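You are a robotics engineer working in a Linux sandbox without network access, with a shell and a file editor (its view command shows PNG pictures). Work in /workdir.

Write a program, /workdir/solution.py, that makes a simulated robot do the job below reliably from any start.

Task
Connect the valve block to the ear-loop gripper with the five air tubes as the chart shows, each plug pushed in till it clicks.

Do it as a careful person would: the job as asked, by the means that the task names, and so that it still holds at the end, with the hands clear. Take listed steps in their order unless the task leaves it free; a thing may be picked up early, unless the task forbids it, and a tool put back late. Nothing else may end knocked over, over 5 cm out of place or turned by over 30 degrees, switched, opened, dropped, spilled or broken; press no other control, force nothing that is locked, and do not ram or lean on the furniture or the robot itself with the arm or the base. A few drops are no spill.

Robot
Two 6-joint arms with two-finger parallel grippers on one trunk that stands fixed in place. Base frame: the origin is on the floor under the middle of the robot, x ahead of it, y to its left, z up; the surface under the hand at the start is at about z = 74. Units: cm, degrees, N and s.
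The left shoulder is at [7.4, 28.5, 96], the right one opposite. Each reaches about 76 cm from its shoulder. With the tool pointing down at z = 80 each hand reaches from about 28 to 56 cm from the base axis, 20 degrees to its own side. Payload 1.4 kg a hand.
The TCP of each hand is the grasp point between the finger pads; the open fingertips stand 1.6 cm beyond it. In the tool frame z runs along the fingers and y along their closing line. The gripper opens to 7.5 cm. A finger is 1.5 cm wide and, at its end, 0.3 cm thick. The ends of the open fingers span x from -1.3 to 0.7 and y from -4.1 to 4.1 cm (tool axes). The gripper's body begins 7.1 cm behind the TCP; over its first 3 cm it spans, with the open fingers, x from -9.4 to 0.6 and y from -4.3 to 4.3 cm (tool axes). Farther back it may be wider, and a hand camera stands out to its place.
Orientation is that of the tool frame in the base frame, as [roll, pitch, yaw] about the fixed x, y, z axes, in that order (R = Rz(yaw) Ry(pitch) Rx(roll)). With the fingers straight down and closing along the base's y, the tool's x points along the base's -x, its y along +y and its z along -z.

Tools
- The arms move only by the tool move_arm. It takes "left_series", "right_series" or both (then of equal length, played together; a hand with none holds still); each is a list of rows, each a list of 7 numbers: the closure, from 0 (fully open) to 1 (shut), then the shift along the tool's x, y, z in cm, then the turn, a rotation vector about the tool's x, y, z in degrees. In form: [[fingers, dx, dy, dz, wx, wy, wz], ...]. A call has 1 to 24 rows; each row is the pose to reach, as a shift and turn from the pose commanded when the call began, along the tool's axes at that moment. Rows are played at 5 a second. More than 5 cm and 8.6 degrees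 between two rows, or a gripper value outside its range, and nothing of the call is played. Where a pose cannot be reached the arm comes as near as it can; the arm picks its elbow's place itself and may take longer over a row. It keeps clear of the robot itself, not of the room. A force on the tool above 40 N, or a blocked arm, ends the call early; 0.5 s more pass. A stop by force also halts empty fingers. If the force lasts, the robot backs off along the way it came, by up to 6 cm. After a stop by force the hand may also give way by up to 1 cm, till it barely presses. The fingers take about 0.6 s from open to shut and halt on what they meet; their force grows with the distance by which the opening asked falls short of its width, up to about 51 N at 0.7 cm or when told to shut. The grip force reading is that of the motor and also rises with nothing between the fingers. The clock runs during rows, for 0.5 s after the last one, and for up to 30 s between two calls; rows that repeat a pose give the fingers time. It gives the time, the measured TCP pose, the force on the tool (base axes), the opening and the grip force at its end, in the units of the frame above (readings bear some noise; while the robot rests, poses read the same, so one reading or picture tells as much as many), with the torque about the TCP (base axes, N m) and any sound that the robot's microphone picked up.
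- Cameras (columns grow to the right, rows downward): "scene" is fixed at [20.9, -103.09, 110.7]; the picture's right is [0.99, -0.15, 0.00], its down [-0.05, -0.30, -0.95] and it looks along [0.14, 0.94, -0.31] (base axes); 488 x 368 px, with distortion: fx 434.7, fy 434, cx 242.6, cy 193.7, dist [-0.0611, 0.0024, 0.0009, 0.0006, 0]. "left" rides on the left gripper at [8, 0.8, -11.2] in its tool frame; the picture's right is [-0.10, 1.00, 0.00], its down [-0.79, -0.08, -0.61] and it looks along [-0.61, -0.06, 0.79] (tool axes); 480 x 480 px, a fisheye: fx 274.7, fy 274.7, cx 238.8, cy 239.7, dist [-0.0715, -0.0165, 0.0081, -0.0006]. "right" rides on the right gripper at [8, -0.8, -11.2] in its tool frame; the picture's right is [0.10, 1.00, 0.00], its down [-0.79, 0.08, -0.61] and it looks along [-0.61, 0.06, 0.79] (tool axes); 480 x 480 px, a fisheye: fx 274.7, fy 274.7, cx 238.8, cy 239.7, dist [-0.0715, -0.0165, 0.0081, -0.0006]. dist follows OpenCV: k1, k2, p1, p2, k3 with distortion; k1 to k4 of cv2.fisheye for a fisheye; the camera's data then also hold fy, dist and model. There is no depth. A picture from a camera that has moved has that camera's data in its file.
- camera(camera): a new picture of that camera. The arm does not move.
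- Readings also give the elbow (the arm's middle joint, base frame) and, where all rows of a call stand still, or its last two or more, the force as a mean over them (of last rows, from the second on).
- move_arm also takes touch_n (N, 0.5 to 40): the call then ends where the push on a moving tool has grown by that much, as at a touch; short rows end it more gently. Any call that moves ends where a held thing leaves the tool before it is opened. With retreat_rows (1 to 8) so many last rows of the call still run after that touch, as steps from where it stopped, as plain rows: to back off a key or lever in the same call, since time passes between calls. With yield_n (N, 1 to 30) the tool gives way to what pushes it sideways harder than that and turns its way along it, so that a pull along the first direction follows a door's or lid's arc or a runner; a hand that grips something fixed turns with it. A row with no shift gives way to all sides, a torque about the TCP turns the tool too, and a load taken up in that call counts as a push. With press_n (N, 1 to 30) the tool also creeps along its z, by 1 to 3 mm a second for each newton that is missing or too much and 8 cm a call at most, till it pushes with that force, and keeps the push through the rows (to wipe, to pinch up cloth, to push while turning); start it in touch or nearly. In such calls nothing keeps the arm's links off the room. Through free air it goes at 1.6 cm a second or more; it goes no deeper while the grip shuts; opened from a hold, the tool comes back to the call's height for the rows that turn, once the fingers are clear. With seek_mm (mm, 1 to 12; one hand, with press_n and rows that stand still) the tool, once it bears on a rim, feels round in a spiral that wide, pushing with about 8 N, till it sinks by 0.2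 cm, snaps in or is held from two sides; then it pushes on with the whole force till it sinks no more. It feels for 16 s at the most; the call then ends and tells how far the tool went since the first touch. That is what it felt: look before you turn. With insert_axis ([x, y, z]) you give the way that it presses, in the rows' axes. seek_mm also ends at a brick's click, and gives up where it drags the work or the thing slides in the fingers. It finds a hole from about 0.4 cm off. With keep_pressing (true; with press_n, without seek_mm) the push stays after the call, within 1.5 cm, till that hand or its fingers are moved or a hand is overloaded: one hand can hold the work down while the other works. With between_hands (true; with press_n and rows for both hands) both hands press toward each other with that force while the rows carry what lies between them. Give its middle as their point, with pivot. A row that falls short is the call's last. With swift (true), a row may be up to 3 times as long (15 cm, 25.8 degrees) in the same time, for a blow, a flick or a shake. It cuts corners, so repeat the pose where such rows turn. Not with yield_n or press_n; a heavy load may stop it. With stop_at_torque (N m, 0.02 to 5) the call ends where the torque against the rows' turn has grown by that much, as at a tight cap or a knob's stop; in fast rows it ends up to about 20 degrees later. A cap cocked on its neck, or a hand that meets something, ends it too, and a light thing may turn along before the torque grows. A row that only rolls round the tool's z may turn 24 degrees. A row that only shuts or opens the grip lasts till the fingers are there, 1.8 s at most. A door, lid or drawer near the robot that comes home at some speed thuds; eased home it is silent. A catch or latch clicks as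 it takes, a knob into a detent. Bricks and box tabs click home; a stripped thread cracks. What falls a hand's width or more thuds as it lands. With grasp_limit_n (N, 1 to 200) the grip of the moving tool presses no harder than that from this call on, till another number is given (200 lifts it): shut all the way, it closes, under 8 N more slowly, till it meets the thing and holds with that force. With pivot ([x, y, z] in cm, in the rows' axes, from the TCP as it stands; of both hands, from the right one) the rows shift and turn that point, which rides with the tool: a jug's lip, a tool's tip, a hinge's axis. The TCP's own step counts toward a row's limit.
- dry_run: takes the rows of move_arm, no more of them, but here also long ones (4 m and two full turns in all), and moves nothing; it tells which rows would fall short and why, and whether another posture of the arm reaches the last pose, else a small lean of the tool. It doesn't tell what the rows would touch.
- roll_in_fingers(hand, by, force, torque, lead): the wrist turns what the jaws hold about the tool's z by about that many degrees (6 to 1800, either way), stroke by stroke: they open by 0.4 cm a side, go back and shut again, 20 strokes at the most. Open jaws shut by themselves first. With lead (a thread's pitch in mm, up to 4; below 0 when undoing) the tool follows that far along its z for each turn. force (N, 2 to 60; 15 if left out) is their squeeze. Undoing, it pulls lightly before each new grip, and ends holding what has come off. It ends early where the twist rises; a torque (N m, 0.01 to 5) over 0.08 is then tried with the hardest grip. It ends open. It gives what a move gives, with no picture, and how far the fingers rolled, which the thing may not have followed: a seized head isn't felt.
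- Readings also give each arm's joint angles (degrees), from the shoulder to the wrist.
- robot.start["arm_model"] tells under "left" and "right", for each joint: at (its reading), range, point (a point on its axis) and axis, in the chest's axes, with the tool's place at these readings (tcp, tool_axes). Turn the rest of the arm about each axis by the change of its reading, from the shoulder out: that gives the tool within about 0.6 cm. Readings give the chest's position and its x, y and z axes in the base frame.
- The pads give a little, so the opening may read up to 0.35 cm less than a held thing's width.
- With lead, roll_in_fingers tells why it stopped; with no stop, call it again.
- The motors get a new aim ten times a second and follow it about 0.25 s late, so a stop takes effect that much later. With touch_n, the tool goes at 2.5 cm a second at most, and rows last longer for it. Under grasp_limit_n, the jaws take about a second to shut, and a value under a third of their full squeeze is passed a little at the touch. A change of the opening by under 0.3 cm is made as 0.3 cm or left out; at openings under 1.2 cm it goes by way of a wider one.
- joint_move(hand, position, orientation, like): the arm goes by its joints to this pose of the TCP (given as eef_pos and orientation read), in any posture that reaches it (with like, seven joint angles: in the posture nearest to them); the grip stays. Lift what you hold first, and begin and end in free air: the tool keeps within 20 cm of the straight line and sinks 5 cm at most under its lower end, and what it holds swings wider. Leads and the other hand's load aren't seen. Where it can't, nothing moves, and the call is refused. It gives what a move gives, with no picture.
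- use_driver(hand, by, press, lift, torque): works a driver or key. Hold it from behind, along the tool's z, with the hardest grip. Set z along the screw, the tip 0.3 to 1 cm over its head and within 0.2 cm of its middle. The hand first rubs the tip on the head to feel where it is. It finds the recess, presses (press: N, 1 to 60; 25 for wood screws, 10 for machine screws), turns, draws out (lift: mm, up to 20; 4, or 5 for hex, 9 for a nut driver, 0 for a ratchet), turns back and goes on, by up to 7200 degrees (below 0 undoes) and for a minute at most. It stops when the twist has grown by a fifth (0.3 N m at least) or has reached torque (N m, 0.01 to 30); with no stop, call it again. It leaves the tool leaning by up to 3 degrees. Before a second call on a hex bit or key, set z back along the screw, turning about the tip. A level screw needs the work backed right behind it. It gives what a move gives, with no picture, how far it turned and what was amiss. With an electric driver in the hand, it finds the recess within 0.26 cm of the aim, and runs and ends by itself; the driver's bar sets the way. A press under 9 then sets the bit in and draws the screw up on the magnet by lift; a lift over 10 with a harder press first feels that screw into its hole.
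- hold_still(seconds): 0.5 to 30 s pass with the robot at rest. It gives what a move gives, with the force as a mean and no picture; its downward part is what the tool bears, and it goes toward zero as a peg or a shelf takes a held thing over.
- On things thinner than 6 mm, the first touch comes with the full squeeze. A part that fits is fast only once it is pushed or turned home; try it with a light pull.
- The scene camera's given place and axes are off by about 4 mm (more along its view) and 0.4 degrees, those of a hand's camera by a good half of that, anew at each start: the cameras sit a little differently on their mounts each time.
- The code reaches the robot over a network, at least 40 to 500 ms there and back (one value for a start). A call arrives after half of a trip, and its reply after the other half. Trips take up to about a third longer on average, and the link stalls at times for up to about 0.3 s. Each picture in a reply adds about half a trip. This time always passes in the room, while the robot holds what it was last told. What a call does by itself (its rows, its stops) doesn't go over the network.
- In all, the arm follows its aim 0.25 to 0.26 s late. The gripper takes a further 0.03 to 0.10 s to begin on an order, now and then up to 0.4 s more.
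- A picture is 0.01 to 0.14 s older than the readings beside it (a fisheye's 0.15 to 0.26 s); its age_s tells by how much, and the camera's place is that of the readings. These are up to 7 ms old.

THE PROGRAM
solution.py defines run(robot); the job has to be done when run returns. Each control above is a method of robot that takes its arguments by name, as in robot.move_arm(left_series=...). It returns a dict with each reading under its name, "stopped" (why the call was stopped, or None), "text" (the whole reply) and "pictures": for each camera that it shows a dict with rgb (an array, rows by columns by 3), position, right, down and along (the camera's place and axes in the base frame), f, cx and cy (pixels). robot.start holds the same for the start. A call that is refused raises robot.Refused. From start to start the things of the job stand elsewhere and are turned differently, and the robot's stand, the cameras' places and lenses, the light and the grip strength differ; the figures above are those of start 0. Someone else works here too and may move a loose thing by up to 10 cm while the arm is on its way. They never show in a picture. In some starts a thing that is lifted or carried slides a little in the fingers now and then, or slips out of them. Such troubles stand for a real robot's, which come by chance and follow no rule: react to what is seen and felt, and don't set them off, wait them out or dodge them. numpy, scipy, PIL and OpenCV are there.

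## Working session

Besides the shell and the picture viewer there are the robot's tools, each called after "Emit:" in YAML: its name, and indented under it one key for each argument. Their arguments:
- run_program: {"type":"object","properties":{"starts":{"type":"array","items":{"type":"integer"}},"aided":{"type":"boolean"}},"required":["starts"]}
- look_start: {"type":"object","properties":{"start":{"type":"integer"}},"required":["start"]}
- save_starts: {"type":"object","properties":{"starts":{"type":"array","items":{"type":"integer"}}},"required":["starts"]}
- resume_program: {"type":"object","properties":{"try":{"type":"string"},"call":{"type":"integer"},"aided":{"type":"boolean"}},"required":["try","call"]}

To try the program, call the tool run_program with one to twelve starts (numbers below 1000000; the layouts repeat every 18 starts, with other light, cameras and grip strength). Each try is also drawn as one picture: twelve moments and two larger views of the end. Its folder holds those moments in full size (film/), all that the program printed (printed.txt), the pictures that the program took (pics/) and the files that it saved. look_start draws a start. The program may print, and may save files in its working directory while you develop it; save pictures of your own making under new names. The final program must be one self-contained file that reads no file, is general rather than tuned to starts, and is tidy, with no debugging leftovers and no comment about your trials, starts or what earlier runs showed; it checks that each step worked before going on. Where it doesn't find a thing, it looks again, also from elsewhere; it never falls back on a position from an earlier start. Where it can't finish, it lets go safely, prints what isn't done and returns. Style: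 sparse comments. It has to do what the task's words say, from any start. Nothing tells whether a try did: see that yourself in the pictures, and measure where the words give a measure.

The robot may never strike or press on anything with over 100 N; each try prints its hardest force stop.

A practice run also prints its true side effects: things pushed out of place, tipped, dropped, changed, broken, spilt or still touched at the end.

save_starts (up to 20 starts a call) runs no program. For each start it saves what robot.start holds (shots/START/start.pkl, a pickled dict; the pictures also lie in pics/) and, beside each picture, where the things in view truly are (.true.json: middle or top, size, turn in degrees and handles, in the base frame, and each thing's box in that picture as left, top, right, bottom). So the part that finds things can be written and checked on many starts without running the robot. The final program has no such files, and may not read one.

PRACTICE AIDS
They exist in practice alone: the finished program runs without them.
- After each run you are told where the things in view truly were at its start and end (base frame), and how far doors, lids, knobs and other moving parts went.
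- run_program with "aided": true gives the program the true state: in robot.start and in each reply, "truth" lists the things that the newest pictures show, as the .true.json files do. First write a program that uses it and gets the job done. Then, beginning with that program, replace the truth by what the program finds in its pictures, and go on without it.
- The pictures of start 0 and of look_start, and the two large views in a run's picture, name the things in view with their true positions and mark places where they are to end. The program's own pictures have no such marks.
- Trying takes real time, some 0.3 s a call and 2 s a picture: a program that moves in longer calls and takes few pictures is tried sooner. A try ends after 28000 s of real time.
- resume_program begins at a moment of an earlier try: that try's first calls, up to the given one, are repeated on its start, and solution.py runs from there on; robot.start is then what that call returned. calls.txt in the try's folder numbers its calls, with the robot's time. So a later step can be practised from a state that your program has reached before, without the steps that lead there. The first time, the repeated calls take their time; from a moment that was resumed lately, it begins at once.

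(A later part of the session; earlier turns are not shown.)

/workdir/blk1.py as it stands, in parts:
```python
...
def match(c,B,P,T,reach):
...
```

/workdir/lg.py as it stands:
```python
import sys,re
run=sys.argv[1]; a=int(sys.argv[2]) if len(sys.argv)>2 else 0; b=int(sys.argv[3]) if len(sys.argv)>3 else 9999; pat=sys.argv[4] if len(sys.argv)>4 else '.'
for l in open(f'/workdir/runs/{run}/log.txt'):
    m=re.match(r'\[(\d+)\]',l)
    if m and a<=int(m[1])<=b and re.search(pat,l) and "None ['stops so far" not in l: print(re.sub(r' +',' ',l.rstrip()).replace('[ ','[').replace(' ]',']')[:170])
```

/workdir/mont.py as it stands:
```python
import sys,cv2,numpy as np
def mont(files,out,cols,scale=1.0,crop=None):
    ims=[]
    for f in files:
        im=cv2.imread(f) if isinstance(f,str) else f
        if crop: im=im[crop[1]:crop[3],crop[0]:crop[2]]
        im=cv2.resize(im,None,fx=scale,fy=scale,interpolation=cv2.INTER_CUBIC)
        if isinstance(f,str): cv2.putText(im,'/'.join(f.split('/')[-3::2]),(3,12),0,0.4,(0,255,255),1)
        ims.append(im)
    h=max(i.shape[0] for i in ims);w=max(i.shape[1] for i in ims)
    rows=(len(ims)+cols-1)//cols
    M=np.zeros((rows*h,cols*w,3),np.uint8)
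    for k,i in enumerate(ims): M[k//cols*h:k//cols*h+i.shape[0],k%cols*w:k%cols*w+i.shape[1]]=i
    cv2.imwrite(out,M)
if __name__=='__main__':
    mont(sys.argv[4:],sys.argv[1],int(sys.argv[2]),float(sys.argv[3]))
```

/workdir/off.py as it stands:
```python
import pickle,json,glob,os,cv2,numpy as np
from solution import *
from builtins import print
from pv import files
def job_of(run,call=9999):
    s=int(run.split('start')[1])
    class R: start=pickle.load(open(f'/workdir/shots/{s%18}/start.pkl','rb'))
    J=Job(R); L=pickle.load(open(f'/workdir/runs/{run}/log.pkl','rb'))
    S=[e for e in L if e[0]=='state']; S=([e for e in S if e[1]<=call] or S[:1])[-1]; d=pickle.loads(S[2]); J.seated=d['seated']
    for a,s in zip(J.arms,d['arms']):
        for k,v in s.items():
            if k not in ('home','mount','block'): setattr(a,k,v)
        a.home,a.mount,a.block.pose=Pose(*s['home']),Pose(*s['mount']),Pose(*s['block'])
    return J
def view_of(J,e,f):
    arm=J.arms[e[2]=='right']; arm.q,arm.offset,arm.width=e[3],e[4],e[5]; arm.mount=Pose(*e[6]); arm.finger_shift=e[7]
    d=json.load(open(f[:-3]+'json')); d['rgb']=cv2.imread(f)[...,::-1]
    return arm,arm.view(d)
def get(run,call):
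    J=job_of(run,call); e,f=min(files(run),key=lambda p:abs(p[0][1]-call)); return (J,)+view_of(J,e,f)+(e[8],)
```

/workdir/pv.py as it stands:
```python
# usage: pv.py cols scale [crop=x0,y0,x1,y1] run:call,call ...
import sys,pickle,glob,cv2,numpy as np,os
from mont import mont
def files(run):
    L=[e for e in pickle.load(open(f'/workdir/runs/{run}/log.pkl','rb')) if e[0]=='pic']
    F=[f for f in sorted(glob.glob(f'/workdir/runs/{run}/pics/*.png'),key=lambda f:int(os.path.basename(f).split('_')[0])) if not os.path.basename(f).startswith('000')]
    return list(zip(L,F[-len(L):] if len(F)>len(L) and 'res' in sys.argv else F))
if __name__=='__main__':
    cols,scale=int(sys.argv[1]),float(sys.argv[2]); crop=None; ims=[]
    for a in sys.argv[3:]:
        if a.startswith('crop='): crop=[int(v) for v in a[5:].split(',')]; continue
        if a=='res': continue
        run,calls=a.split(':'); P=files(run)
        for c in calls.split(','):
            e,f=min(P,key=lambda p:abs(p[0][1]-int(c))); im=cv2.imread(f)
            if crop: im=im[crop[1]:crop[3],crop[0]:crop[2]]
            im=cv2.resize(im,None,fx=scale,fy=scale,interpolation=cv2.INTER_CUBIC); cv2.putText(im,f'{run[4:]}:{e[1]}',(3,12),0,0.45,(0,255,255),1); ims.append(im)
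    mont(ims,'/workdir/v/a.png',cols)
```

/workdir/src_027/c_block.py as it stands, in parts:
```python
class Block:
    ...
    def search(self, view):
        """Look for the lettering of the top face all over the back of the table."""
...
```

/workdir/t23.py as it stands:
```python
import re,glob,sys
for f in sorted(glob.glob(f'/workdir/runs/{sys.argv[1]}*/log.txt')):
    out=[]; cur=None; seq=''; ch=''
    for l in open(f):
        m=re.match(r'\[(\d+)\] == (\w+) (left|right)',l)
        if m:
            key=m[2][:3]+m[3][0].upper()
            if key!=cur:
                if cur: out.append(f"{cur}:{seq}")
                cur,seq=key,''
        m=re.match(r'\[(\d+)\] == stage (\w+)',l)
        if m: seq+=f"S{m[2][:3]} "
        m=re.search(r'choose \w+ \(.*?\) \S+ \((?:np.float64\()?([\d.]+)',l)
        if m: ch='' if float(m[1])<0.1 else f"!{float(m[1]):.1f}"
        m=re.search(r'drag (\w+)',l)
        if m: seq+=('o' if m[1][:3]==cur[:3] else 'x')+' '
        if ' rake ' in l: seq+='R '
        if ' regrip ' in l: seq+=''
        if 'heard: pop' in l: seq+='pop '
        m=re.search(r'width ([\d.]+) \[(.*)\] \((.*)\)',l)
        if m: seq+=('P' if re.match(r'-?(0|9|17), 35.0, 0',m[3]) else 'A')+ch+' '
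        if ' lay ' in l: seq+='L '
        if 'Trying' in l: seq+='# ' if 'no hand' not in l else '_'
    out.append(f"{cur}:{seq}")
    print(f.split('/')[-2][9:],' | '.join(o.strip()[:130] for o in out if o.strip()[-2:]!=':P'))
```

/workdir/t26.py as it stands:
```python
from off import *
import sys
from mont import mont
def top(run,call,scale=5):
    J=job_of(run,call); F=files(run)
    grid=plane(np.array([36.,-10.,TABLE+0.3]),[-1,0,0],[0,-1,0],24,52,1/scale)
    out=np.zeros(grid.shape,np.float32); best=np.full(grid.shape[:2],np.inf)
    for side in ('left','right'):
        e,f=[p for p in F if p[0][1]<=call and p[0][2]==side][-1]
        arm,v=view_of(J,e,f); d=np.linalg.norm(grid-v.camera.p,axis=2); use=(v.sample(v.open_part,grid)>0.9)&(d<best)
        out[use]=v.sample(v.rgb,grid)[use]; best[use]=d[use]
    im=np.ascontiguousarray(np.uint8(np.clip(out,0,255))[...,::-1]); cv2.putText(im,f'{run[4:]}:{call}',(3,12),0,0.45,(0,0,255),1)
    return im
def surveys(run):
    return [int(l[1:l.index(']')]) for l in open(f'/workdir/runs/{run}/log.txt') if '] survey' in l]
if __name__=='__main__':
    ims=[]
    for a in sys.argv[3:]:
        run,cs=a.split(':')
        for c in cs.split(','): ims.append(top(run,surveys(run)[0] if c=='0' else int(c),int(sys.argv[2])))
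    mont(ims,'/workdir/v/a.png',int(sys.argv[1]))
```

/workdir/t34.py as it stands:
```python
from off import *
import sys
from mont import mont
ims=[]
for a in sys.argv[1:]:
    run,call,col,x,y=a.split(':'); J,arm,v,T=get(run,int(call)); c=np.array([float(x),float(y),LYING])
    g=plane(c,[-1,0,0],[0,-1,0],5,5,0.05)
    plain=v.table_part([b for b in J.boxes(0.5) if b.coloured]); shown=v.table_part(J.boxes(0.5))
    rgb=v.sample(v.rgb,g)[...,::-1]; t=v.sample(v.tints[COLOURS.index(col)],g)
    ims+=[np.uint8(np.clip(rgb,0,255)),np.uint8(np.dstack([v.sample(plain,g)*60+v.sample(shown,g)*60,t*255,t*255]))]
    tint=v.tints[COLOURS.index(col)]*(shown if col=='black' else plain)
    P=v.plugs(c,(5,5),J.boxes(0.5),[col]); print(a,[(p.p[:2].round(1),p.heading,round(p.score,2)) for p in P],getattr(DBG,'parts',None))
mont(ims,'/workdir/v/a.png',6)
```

```bash
cd /workdir && python3 lg.py 027_start131 205 400 '==|survey|Trying|choose|drag|rake|lay|miss|width|see' | cut -c1-150 | awk 'NR<22 || !/survey/' | head -50; python3 t26.py 2 7 027_start131:205,232,256,380 && echo ok
```

```text
[218] survey bla(44 -18 284) blu(29 -21 238) gre(41 -28 268) yel(28 -30 228)
[218] == blue right at [28.89 -20.85] 238.0 t=280.9 real=605
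[218] choose right (0.0, 35.0, 0.0, 3.7) 0.0 (0.0, None) [0.0, 0.0, 0.0, 0.0, 0.0, 0.0, 0.0, 0.0, 0.0]
[220] see [([28.74, -20.75], 238, 1.0, [3.12, 0.21])] true [28.7, -21.6, 74.8] 147.0 90
[220] choose right (0.0, 35.0, 0.0, 3.7) 0.0 (0.0, None) [0.0, 0.0, 0.0, 0.0, 0.0, 0.0, 0.0, 0.0, 0.0]
[225] width 1.44 [-0.13 0.06 -0.22] (0, 35.0, 0) 3.7
[242] survey bla(44 -18 284) gre(41 -28 270) yel(28 -30 228)
[242] == black right at [43.68 -17.8] 284.0 t=313.0 real=686
[242] choose right (30.0, 35.0, 12.0, 3.2) 1.94 (2.0875, ('yellow', array([41.64, -15.83, 74.35]))) [3.3, 3.3, 1.2, 3.3, 3.3, 0.0, 3.3, 2.1, 1.2]
[244] see [([44.17, -17.4], 288, 0.47, [2.48, -0.58])] true [43.9, -18.7, 74.8] -171.0 90
[247] see [([44.25, -17.72], 278, 0.51, [3.03, -1.14])] true [43.9, -18.7, 74.8] -171.0 90
[247] rake right [44.17 -17.4 74.7] [44.25 -17.72 74.7] [44.42 -17.25 76.11] 90 [0.47 -0. -0.88] [-5. 0. 0.] -0.5 0.9784815304522274
[252] raked [-4.28 0.11 0.56] true [39.8, -18.3, 74.7] 175.0 90
[256] survey gre(41 -28 278) yel(28 -30 228)
[259] survey gre(41 -28 278) yel(28 -30 228)
[262] survey gre(41 -28 278) yel(28 -30 228)
[265] survey gre(41 -28 278) yel(28 -30 228)
[268] survey gre(41 -28 278) yel(28 -30 230)
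[268] == black right at None None t=346.5 real=736
[271] Trying again: no hand gets at the black plug for the gripper block
[274] survey gre(41 -28 278) yel(28 -30 228)
[286] == black right at None None t=362.6 real=760
[289] Trying again: no hand gets at the black plug for the gripper block
[304] == black right at None None t=378.5 real=785
[307] Trying again: no hand gets at the black plug for the gripper block
[322] == black right at None None t=394.4 real=810
[325] Trying again: no hand gets at the black plug for the gripper block
[328] == yellow right at [28. -29.88] 228.0 t=402.3 real=818
[328] choose right (0.0, 35.0, 0.0, 3.7) 0.0 (0.0, None) [0.0, 0.0, 0.0, 0.0, 0.0, 0.0, 0.0, 0.0, 0.0]
[330] see [([27.75, -29.79], 228, 1.0, [2.71, 0.21])] true [27.7, -30.4, 74.8] 137.0 90
[330] choose right (0.0, 35.0, 0.0, 3.7) 0.0 (0.0, None) [0.0, 0.0, 0.0, 0.0, 0.0, 0.0, 0.0, 0.0, 0.0]
[335] width 1.44 [-0.04 0.06 -0.27] (0, 35.0, 0) 3.7
[352] == green right at [40.64 -28.3] 278.0 t=433.8 real=896
[352] choose right (0.0, 35.0, 0.0, 3.7) 0.0 (0.0, None) [0.0, 0.0, 0.0, 0.0, 0.0, 0.0, 0.0, 0.0, 0.0]
[354] see [([40.9, -28.16], 278, 1.0, [2.73, -0.41])] true [40.6, -29.2, 74.8] 7.0 90
[354] choose right (0.0, 35.0, 0.0, 3.7) 0.0 (0.0, None) [0.0, 0.0, 0.0, 0.0, 0.0, 0.0, 0.0, 0.0, 0.0]
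[359] width 1.41 [0.08 0.02 -0.33] (0, 35.0, 0) 3.7
[385] == black right at [39.06 -17.79] 264.0 t=477.0 real=995
[385] choose right (0.0, 18.0, 0.0, 2.7) -0.96 (0.0, None) [0.0, 0.0, 0.0, 0.0, 0.0, 0.0, 0.0, 0.0, 0.0]
[387] see [([39.46, -17.46], 264, 1.0, [2.76, -0.16])] true [39.2, -18.7, 74.7] 172.0 90
[387] choose right (0.0, 18.0, 0.0, 2.7) -0.96 (0.0, None) [0.0, 0.0, 0.0, 0.0, 0.0, 0.0, 0.0, 0.0, 0.0]
[392] width 1.44 [-0.23 -0.07 -0.27] (0, 18, 0) 2.7
[393] lay [34.5 -18.46 75.83] True
[400] == black right at [34.02 -18.59] 258.0 t=496.6 real=1036
[400] choose right (0.0, 35.0, 0.0, 3.7) 0.0 (0.0, None) [0.0, 0.0, 0.0, 0.0, 0.0, 0.0, 0.0, 0.0, 0.0]
ok
```

```bash
cd /workdir && python3 t34.py 027_start131:244:black:44:-17.6 027_start131:256:black:39.8:-17.8 027_start131:259:black:39.8:-17.8 027_start131:262:black:39.8:-17.8 027_start131:265:black:39.8:-17.8 027_start131:268:black:39.8:-17.8 027_start131:258:black:39.8:-17.8 027_start131:267:black:39.8:-17.8 027_start131:385:black:39.8:-17.8 && echo ok
```

```text
027_start131:244:black:44:-17.6 [(array([ 44.2, -17.4]), np.float64(108.0), np.float32(0.5))] [1.  1.  1.  1.  1.  1.  0.5 1. ]
027_start131:256:black:39.8:-17.8 [] [1.  1.  1.  1.  1.  1.  0.5 1. ]
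027_start131:259:black:39.8:-17.8 [] [0.   0.17 1.   1.   1.   1.   1.   1.  ]
027_start131:262:black:39.8:-17.8 [] [0.   0.17 1.   1.   1.   1.   1.   1.  ]
027_start131:265:black:39.8:-17.8 [] [0.   0.17 1.   1.   1.   1.   1.   1.  ]
027_start131:268:black:39.8:-17.8 [] [0.   0.17 1.   1.   1.   1.   1.   1.  ]
027_start131:258:black:39.8:-17.8 [] [0.   0.17 1.   1.   1.   1.   1.   1.  ]
027_start131:267:black:39.8:-17.8 [] [0.   0.17 1.   1.   1.   1.   1.   1.  ]
027_start131:385:black:39.8:-17.8 [(array([ 39. , -17.8]), np.float64(264.0), np.float32(1.0))] [1. 1. 1. 1. 1. 1. 1. 1.]
ok
```

View /workdir/v/a.png

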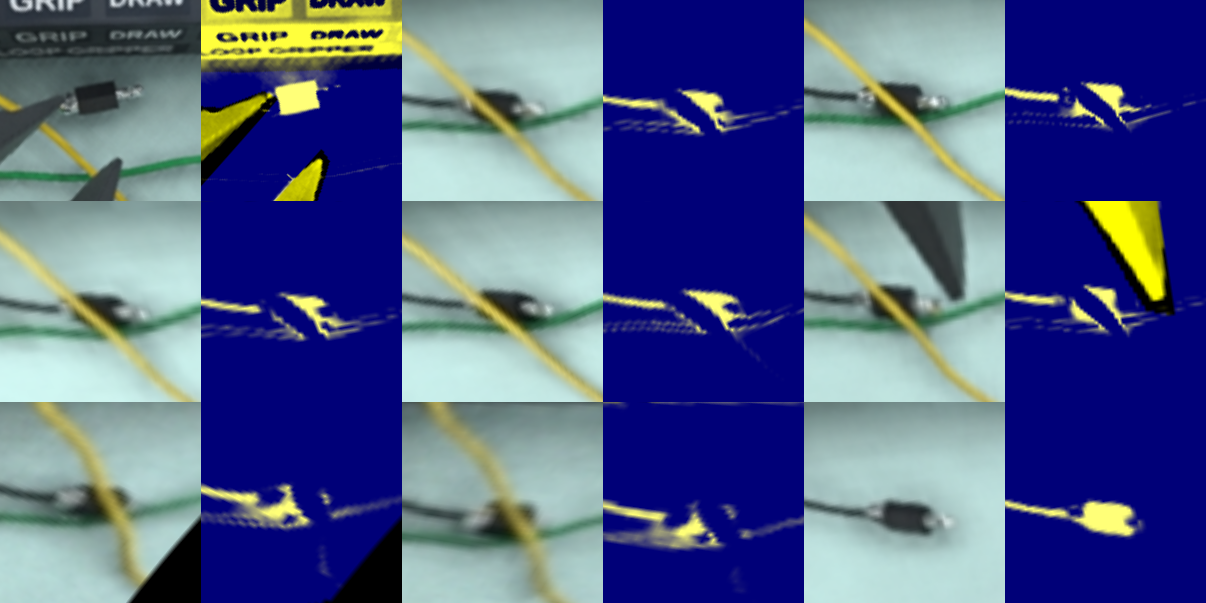

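```bash
cd /workdir && python3 lg.py 027_start139 268 345 '==|Trying|heard|!!|rises|push|seat|regrip|pull|aim|misfit|choose|width|held \[' | grep -v ' tip ' | cut -c1-150; echo; python3 lg.py 027_start133 232 262 '==|Trying|heard|!!|rises|push|seat|regrip|pull|aim|misfit|choose|width|tip|miss' | cut -c1-150
```

```text
[269] rises {'red': nan} ['[49.5, 14.7, 78.7] 25.0 0']
[271] rises {'red': nan} ['[34.8, -25.8, 74.8] 170.0 90']
[272] regrip 60 1.0499999999999998
[282] pull 0 [-0.2 -0.31 2.79]
[289] aim 0.0 0.1
[290] seat 60
[291] push 15 of 28 [-0.31 -0.08 -0.7]
[292] push 20 of 28 [-0.6 -0.25 -1.01]
[293] push 25 of 28 [-0.8 -0.33 -1.48]
[294] push 28 of 28 [-0.85 -0.38 -1.63]
[296] seat 65
[297] push 15 of 28 [-1.28 -0.47 -0.96]
[298] push 20 of 28 [-1.21 -0.52 -1.06]
[299] push 25 of 28 [-1.65 -0.65 -1.66]
[300] push 28 of 28 [-1.7 -0.71 -1.84]
[302] seat 55
[303] push 15 of 28 [0.06 -0.13 -0.7]
[304] push 20 of 28 [-0.32 -0.31 -1.01]
[305] push 25 of 28 [-0.47 -0.42 -1.37]
[306] push 28 of 28 [-0.6 -0.44 -1.58]
[308] seat 70
[309] push 15 of 28 [-2.3 -0.74 -1.48]
[310] push 20 of 28 [-1.98 -0.81 -1.55]
[311] push 25 of 28 [-2.2 -0.8 -1.68]
[312] push 28 of 28 [-2.41 -0.88 -2.11]
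[314] seat 50
[315] push 15 of 28 [1.16 0.25 0.26]
[316] push 20 of 28 [0.59 0.07 -0.15]
[317] push 25 of 28 [0.29 0.07 -0.61]
[318] !! stopped in row 3 (right hand): the arm was blocked (hand on something outside); the commanded pose is now the measured one ['stopped in row 3
[323] rises {'red': nan} ['[34.8, -25.8, 74.8] 171.0 90']
[325] rises {'red': nan} ['[49.5, 14.7, 78.7] 25.0 0']
[327] rises {'red': nan} ['[34.8, -25.8, 74.8] 171.0 90']
[328] regrip 60 1.0499999999999998
[335] Trying again: the red plug does not go home
[336] pull 0 [-0.07 -0.13 2.39]
[342] !! stopped in row 12 (right hand): the force on the tool passed its limit at 50 N (the readings are from after the stop); the commanded pose is 
[343] !! stopped in row 5 (right hand): the force on the tool passed its limit at 46 N (the readings are from after the stop); the commanded pose is n

[234] width 1.39 [0.07 -0.23 -0.13] (0, 35.0, 0) 3.7
[238] tip [-1.2 -0.08 4.56] held [-0.27 0.04] 0.89 w 1.39 m 17 true [48.5, -22.3, 84.8] 136.0 1
[240] tip [0.26 -0.28 0.91] held [-0.27 0.04] 0.9 w 1.39 m 17 true [49.8, -22.6, 81.0] 135.0 0
[241] aim 0.1 0.1
[242] tip [-0.05 -0.05 -0.44] held [-0.28 -0.03] 0.76 w 1.28 m 16 true [49.7, -22.3, 79.6] 116.0 5
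[242] misfit -0.17 expected 0.12 usual -0.02
[242] seat 35.0
[243] push 15 of 21 [-0.42 -0.08 0.04]
[244] push 21 of 21 [-0.76 -0.09 -0.56]
[246] tip [-0.05 -0.04 -0.77] held [-0.24 0.02] 0.78 w 1.26 m 16 true [49.6, -22.3, 79.3] 116.0 5
[246] seat 42.0
[247] push 15 of 21 [-0.8 -0.03 -0.1]
[248] push 21 of 21 [-1.14 -0.07 -0.73]
[250] tip [-0.38 -0.04 -0.77] held [-0.28 0.03] 0.81 w 1.26 m 17 true [49.6, -22.3, 79.3] 118.0 5
[250] seat 28.0
[251] push 15 of 23 [-0.47 0.16 -0.24]
[252] push 20 of 23 [-0.73 0.07 -0.89]
[253] !! stopped in row 4 (right hand): the arm was blocked; the commanded pose is now the measured one ['stopped in row 4 (right hand): the arm was b
[255] tip [0.05 -0.01 -1.13] held [-0.34 0.] 0.61 w 1.24 m 8 true [49.4, -22.3, 79.0] 120.0 2
[255] regrip 60 1.1282577443289104
[257] !! stopped in row 3 (right hand): the force on the tool passed its limit at 40 N (the readings are from after the stop); the commanded pose is n
[257] Trying again: a move was stopped: stopped in row 3 (right hand): the force on the tool passed its limit at 40 N (the readings are from after the
[258] pull 0 [-0.37 -0.07 2.8]
```

```bash
cd /workdir && python3 lg.py 027_start139 205 272 '==|Trying|heard|!!|rises|seat|regrip|pull|aim|misfit|choose|width|held|see|glide|survey|drag' | cut -c1-170; python3 lg.py 027_start139 335 375 '==|Trying|heard|lay|survey|miss' | cut -c1-170
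```

```text
[210] tip [-0.57 -0.08 -1.98] held None 0.02 w 1.33 m 16 true [49.5, 14.7, 78.7] 25.0 0
[213] rises {'red': nan} ['[34.9, -25.8, 74.8] 170.0 90']
[215] rises {'red': nan} ['[49.5, 14.7, 78.7] 25.0 0']
[217] rises {'red': nan} ['[34.9, -25.8, 74.8] 170.0 90']
[218] tip [-6.94 -3.84 9.34] held None 0.23 w 2.32 m 18 true [34.9, -25.8, 74.8] 170.0 90
[218] regrip 60 1.0499999999999998
[221] tip [0.33 -0.34 2.72] held None 0.05 w 2.32 m 18 true [49.5, 14.7, 78.7] 25.0 0
[223] tip [0.05 -0.19 1.5] held None 0.05 w 2.32 m 16 true [49.5, 14.7, 78.7] 25.0 0
[225] tip [-0.07 -0.16 1.23] held None 0.02 w 1.33 m 16 true [49.5, 14.7, 78.7] 25.0 0
[226] pull 0 [-0.29 -0.23 2.5]
[228] tip [-0.42 -0.19 1.41] held None 0.07 w 1.33 m 18 true [49.5, 14.7, 78.7] 25.0 0
[230] tip [-1.05 -0. 3.96] held None 0.05 w 1.31 m 18 true [49.5, 14.7, 78.7] 25.0 0
[232] tip [-0.03 -0.4 0.67] held None 0.04 w 1.31 m 18 true [49.5, 14.7, 78.7] 25.0 0
[233] aim 0.0 0.1
[234] tip [-1.1 -0.45 -1.67] held None 0.03 w 1.31 m 18 true [34.9, -25.8, 74.8] 170.0 90
[234] seat 60
[240] tip [-1.04 -0.4 -1.62] held None 0.03 w 1.31 m 17 true [34.9, -25.8, 74.8] 170.0 90
[240] seat 65
[246] tip [-2.07 -0.68 -2.] held None 0.02 w 1.31 m 18 true [34.9, -25.8, 74.8] 170.0 90
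[246] seat 55
[252] tip [-0.95 -0.69 -1.9] held None 0.04 w 1.31 m 17 true [34.9, -25.8, 74.8] 170.0 90
[252] seat 70
[258] tip [-1.81 -1. -1.76] held None 0.02 w 1.31 m 18 true [34.9, -25.8, 74.8] 170.0 90
[258] seat 50
[264] tip [-0.52 -0.9 -1.8] held None 0.06 w 1.31 m 17 true [34.9, -25.8, 74.8] 170.0 90
[267] rises {'red': nan} ['[34.8, -25.8, 74.8] 170.0 90']
[269] rises {'red': nan} ['[49.5, 14.7, 78.7] 25.0 0']
[271] rises {'red': nan} ['[34.8, -25.8, 74.8] 170.0 90']
[272] tip [-7.98 -4.42 8.78] held None 0.31 w 2.3 m 18 true [34.8, -25.8, 74.8] 170.0 90
[272] regrip 60 1.0499999999999998
[335] Trying again: the red plug does not go home
[337] lay [28.5 -11.61 75.86] True
[345] miss right [-1.61 -0.93 1.71] [-0.35 0.99 0.77 -4.03 -4.94 -4.12]
[350] survey bla(38 -18 202) blu(33 -23 266) gre(41 -39 260) red(34 -26 264) yel(26 -31 246)
[350] == red right at [34.29 -25.85] 264.0 t=504.5 real=1368
[358] lay [39. -27.63 75.6] True
[365] survey blu(33 -23 266) gre(41 -39 262) red(39 -28 274) yel(26 -32 246)
[365] == red right at [38.56 -27.97] 274.0 t=525.5 real=1404
```

```bash
cd /workdir && python3 lg.py 027_start139 150 210 '==|Trying|heard|!!|rises|seat|regrip|pull|aim|misfit|choose|width|held|see|glide|survey|drag' | cut -c1-170; python3 pv.py 4 0.8 027_start139:176,180,184,187,190,194,213,228 && echo ok
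```

```text
[150] !! None ['heard: snap']
[152] tip [0.19 0.02 -1.5] held [0.03 0.01] 0.92 w 1.43 m 11 true [49.5, 18.9, 78.7] 30.0 0
[155] rises {'blue': -0.04} ['[49.5, 18.9, 78.7] 30.0 0']
[158] survey bla(34 -37 274) blu(33 -22 274) gre(42 -38 262) red(36 -25 270) yel(27 -32 250)
[158] == red right at [36.41 -25.14] 270.0 t=215.5 real=485
[158] choose right (0.0, 35.0, 0.0, 2.7) 0.15 (2.1425, ('black', array([35.01, -24.54, 74.35]))) [2.6, 4.2, 2.1, 4.2, 4.3, 2.5, 2.2, 2.6, 2.1]
[160] see [([36.51, -25.33], 272, 1.0, [3.08, -0.24])] true [36.3, -25.8, 74.8] -2.0 90
[160] choose right (-9.0, 35.0, 0.0, 3.7) 0.23 (2.24, ('black', array([35.27, -24.17, 74.35]))) [2.6, 4.3, 2.5, 4.2, 4.3, 2.5, 2.2, 2.7, 2.1]
[160] drag black [33.63 -28.13] 83 [-4.82 0.59] right (0, 0, 0)
[164] glide 1.5 [0. 0.15] 0.94 err [-0.06 -0.1] gap -0.12 true [33.5, -37.2, 74.8] -175.0 90
[166] glide -0.5 [0. 0.] 0.85 err [0.13 0.05] gap 0.29 true [33.5, -37.2, 74.8] -175.0 90
[175] survey bla(28 -36 274) blu(33 -22 272) gre(42 -38 262) red(36 -25 270) yel(27 -32 252)
[175] == red right at [36.2 -25.19] 270.0 t=243.0 real=528
[175] choose right (-9.0, 35.0, 0.0, 3.7) 0.23 (0.0, None) [0.4, 2.0, 0.4, 2.0, 2.0, 0.4, 0.0, 0.4, 0.0]
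[177] see [([36.4, -25.34], 270, 1.0, [2.93, -0.38])] true [36.2, -25.8, 74.8] 179.0 90
[177] choose right (-9.0, 35.0, 0.0, 3.7) 0.23 (0.0, None) [0.4, 2.0, 0.4, 2.0, 2.0, 0.4, 0.0, 0.4, 0.0]
[179] glide 1.5 [-0.18 -0.06] 0.9 err [-0.3 0.19] gap -0.07 true [36.2, -25.8, 74.8] 179.0 90
[181] glide -0.5 [0.06 0.1] 0.95 err [-0.04 0.03] gap 0.32 true [36.3, -25.8, 74.8] -1.0 90
[182] width 1.36 [-0.18 0.03 -0.16] (-9, 35.0, 0) 3.7
[184] held None 0.45
[186] tip [-1.17 -0.22 4.66] held None 0.07 w 1.31 m 17 true [49.5, 14.7, 78.7] 25.0 0
[186] held None 0.07
[188] tip [-0.08 -0.15 0.59] held None 0.05 w 1.31 m 16 true [49.5, 14.7, 78.7] 25.0 0
[189] aim 0.15 0.1
[190] tip [-1. -0.64 -1.77] held None 0.07 w 1.31 m 14 true [34.9, -25.8, 74.8] 170.0 90
[190] misfit -1.17 expected 0.17 usual 0.0
[190] seat 35.0
[195] tip [-0.94 -0.6 -1.77] held None 0.07 w 1.31 m 11 true [34.9, -25.8, 74.8] 170.0 90
[195] regrip 60 1.7732251284924256
[198] tip [-0.09 0.02 2.] held None 0.02 w 2.19 m 16 true [49.5, 14.7, 78.7] 25.0 0
[200] tip [-0.05 -0.33 0.73] held None 0.06 w 2.19 m 16 true [49.5, 14.7, 78.7] 25.0 0
[202] tip [0.04 -0.04 0.73] held None 0.07 w 2.19 m 16 true [49.5, 14.7, 78.7] 25.0 0
[204] tip [0.06 -0.03 0.59] held None 0.05 w 1.36 m 16 true [49.5, 14.7, 78.7] 25.0 0
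[204] seat 60
[210] tip [-0.57 -0.08 -1.98] held None 0.02 w 1.33 m 16 true [49.5, 14.7, 78.7] 25.0 0
ok
```

View /workdir/v/a.png

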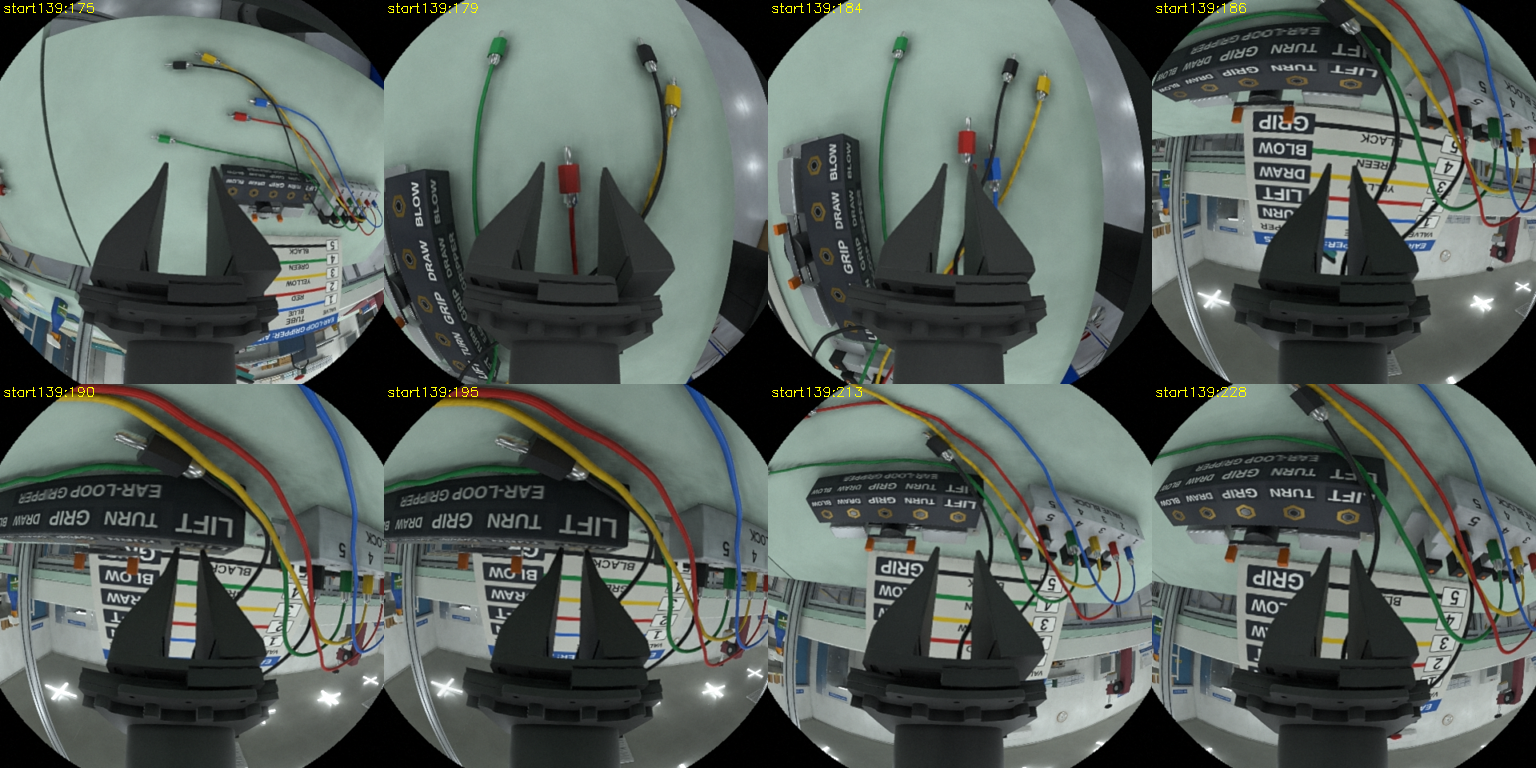

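```bash
cd /workdir && python3 - <<'EOF'
import glob,re,numpy as np
R=[]
for d in sorted(glob.glob('runs/02[2-7]_start*')):
    L=open(d+'/log.txt').read().splitlines(); col=None; cur=[]
    for l in L:
        m=re.search(r'== (?:stage )?(\w+) ',l)
        if m: col=m[1]; cur=[]
        m=re.match(r'\[(\d+)\]\s+held (None|\[.*\]) ([-\d.]+)',l)
        if m:
            cur.append(float(m[3]))
            if len(cur)==2: R.append((d[5:],m[1],col,*cur))
for blk in (0,1):
    A=np.array([r[3:] for r in R if (r[2]=='black')==blk]); print(len(A)); print(np.percentile(A,[0,1,3,10,50],axis=0).round(2).T)
print([r for r in R if r[3]<0.72 or (r[4]<0.6 and r[2]!='black')])
EOF
for a in "136 172 190" "138 168 216" "126 300 324"; do set -- $a; echo; python3 lg.py 027_start$1 $2 $3 '==|Trying|heard|!!|choose|width|held \[|held N|miss|lay|drag|aim' | cut -c1-150; done
```

```text
296
[[0.45 0.82 0.85 0.89 0.92]
 [0.07 0.53 0.62 0.76 0.9 ]]
74
[[0.8  0.83 0.85 0.86 0.91]
 [0.59 0.6  0.67 0.7  0.84]]
[('022_start114', '849', 'yellow', 0.54, 0.57), ('022_start115', '69', 'green', 0.91, 0.55), ('022_start120', '99', 'green', 0.92, 0.46), ('023_start122', '53', 'green', 0.88, 0.55), ('023_start123', '85', 'green', 0.91, 0.46), ('027_start138', '99', 'green', 0.91, 0.53), ('027_start139', '186', 'red', 0.45, 0.07)]

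[173] tip [0.25 -0.02 -1.48] held [-0.08 0.08] 0.86 w 1.44 m 13 true [49.5, -13.1, 78.7] 144.0 0
[179] == blue right at [30.14 -29.55] 264.0 t=265.7 real=678
[179] choose right (0.0, 35.0, 0.0, 3.7) 0.0 (2.445, ('yellow', array([31.13, -29.65, 74.35]))) [2.4, 2.4, 2.4, 2.5, 2.5, 2.5, 2.4, 2.4, 2.4]
[181] choose right (0.0, 35.0, 0.0, 3.7) 0.0 (2.33, ('yellow', array([31.13, -29.43, 74.35]))) [2.3, 2.3, 2.3, 2.3, 2.3, 2.3, 2.3, 2.3, 2.3]
[186] width 1.44 [0.12 -0. 0.07] (0, 35.0, 0) 3.7
[188] held [0.25 0.] 0.9
[189] Trying again: the grip on the blue plug reads 0.3 cm
[189] lay [36. -23.61 75.86] True

[170] tip [-0.62 -0.11 0.42] held [-0.38 0.] 0.74 w 1.28 m 14 true [44.3, 14.5, 80.5] 32.0 6
[171] aim -0.2 0.15
[172] tip [-0.94 0.23 -1.14] held None 0.21 w 0.0 m 13 true [50.3, 16.9, 75.9] -66.0 58
[176] tip [-0.61 0.08 -1.05] held None 0.23 w 0.0 m 10 true [50.4, 16.9, 75.9] -66.0 58
[179] tip [-0.03 -0.36 2.53] held None 0.24 w 2.7 m 15 true [50.1, 16.9, 75.9] -72.0 56
[181] tip [-0.17 -0.06 1.53] held None 0.28 w 2.7 m 14 true [50.1, 17.0, 75.9] -73.0 56
[182] Trying again: the grip on the red plug reads 0.2 cm
[184] lay [33. 15.11 75.86] True
[203] == red left at None None t=283.2 real=738
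[203] drag red [36.21 12.65] -174 [-6.58 5.] left (210, 0, 0)
[213] miss left [1.2 -0.58 0.43] [0.36 -0.68 1.57 1.1 -0.82 0.44]
[214] miss left [3.02 -1.13 1.1] [0.58 -0.34 2.44 3.75 -2.31 1.16]
[215] Trying again: the left hand fell short by 3.4 cm

[301] tip [0.1 0.05 0.61] held [0.09 0.12] 0.65 w 1.47 m 16 true [49.7, -23.0, 80.9] 149.0 23
[302] aim 0.15 -0.18
[303] tip [0.4 -0.3 -0.29] held [0.11 0.15] 0.64 w 1.47 m 16 true [50.0, -23.3, 79.9] 148.0 24
[306] tip [0.08 -0.04 0.43] held [0.11 0.18] 0.64 w 1.47 m 16 true [49.7, -23.1, 80.7] 148.0 23
[307] aim 0.15 -0.13
[308] tip [0.17 -0.16 -0.3] held [0.1 0.11] 0.64 w 1.47 m 16 true [49.8, -23.2, 79.9] 148.0 24
[311] tip [0.26 0.1 0.69] held [0.08 0.12] 0.65 w 1.47 m 16 true [49.9, -23.0, 80.9] 148.0 24
[312] aim 0.15 -0.19
[313] tip [0.25 -0.06 -0.32] held [0.1 0.13] 0.64 w 1.47 m 16 true [49.8, -23.1, 79.9] 148.0 25
[317] tip [-0.24 0.27 -1.64] held [-1.08 0.17] 0.41 w 1.44 m 15 true [49.7, -22.8, 79.3] 135.0 68
[320] tip [0.05 0.04 2.14] held [0.26 -0.11] 0.8 w 2.75 m 18 true [49.4, -23.2, 79.7] 103.0 37
[322] tip [-0.15 -0.11 0.97] held [-0.31 -0.59] 0.84 w 2.75 m 16 true [48.4, -23.8, 79.7] 97.0 39
[323] Trying again: the grip on the red plug reads 0.0 cm
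```

```bash
cd /workdir && python3 lg.py 027_start126 262 300 '==|Trying|heard|!!|choose|width|held|miss|lay|drag|aim|glide' | cut -c1-150; python3 t23.py 0 > v/seq.txt 2>/dev/null; grep -o '[A-Za-z]*:[^|]*!2[^|]*' v/seq.txt | cut -c1-90 | tail -40; python3 pv.py 4 1.3 crop=110,60,370,330 027_start126:270,274,276,278,281,303,317,322 && echo ok
```

```text
[263] == red right at [33.83 -36.42] 286.0 t=483.3 real=1057
[263] choose right (0.0, 35.0, 0.0, 3.7) 0.0 (2.2425, ('black', array([34.89, -36.12, 74.35]))) [2.2, 2.2, 2.2, 2.3, 2.3, 2.2, 2.2, 2.2, 2.2]
[265] choose right (0.0, 35.0, 0.0, 3.7) 0.0 (2.165, ('black', array([34.92, -36.09, 74.35]))) [2.2, 2.2, 2.2, 2.2, 2.2, 2.2, 2.2, 2.2, 2.2]
[267] glide 1.5 [0.12 -0.09] 0.89 err [0.11 0.13] gap 0.13 true [33.7, -36.7, 74.8] -164.0 90
[269] glide -0.3 [0.03 0.09] 0.92 err [0.02 -0.04] gap 0.13 true [33.8, -36.7, 74.8] -165.0 90
[270] width 1.5 [0.15 -0.25 0.05] (0, 35.0, 0) 3.7
[272] held [0.1 0.11] 0.78
[274] tip [-1.22 0.01 4.86] held [0.08 0.1] 0.73 w 1.47 m 17 true [48.4, -23.0, 85.2] 153.0 21
[274] held [0.08 0.1] 0.73
[276] tip [0.57 -0.01 1.21] held [0.1 0.1] 0.66 w 1.47 m 16 true [50.2, -23.1, 81.5] 151.0 21
[277] aim 0.25 0.1
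[278] tip [0.07 -0.12 -0.26] held [0.15 0.13] 0.66 w 1.47 m 16 true [49.7, -23.1, 80.0] 152.0 21
[281] tip [0.01 -0.2 0.47] held [0.11 0.14] 0.64 w 1.47 m 15 true [49.6, -23.2, 80.7] 151.0 21
[282] aim 0.15 -0.06
[283] tip [0.25 -0.11 -0.27] held [0.11 0.14] 0.64 w 1.47 m 16 true [49.8, -23.1, 80.0] 151.0 22
[286] tip [-0. -0.16 0.39] held [0.13 0.16] 0.64 w 1.47 m 16 true [49.6, -23.2, 80.6] 150.0 21
[287] aim 0.15 -0.09
[288] tip [0.25 -0.18 -0.27] held [0.13 0.14] 0.66 w 1.47 m 16 true [49.8, -23.2, 80.0] 149.0 22
[291] tip [-0. 0.06 0.59] held [0.1 0.13] 0.65 w 1.47 m 16 true [49.6, -23.0, 80.8] 150.0 22
[292] aim 0.15 -0.12
[293] tip [0.32 -0.12 -0.27] held [0.11 0.19] 0.66 w 1.47 m 16 true [49.9, -23.2, 80.0] 149.0 22
[296] tip [0.13 -0.07 0.54] held [0.11 0.15] 0.64 w 1.47 m 16 true [49.7, -23.1, 80.8] 149.0 22
[297] aim 0.15 -0.11
[298] tip [0.17 -0.35 -0.29] held [0.11 0.12] 0.65 w 1.47 m 16 true [49.7, -23.4, 80.0] 149.0 23
redR:A L Sblu A!2.1 L P 
blaL:x o A!2.1 L P 
redR:x x P!2.2 # Sbla # Sbla # R o o A L A L P 
bluR:P!2.3 # L A L P pop
redR:Sbla A!2.3 L P 
blaL:o # o A!2.2 L P 
ok
```

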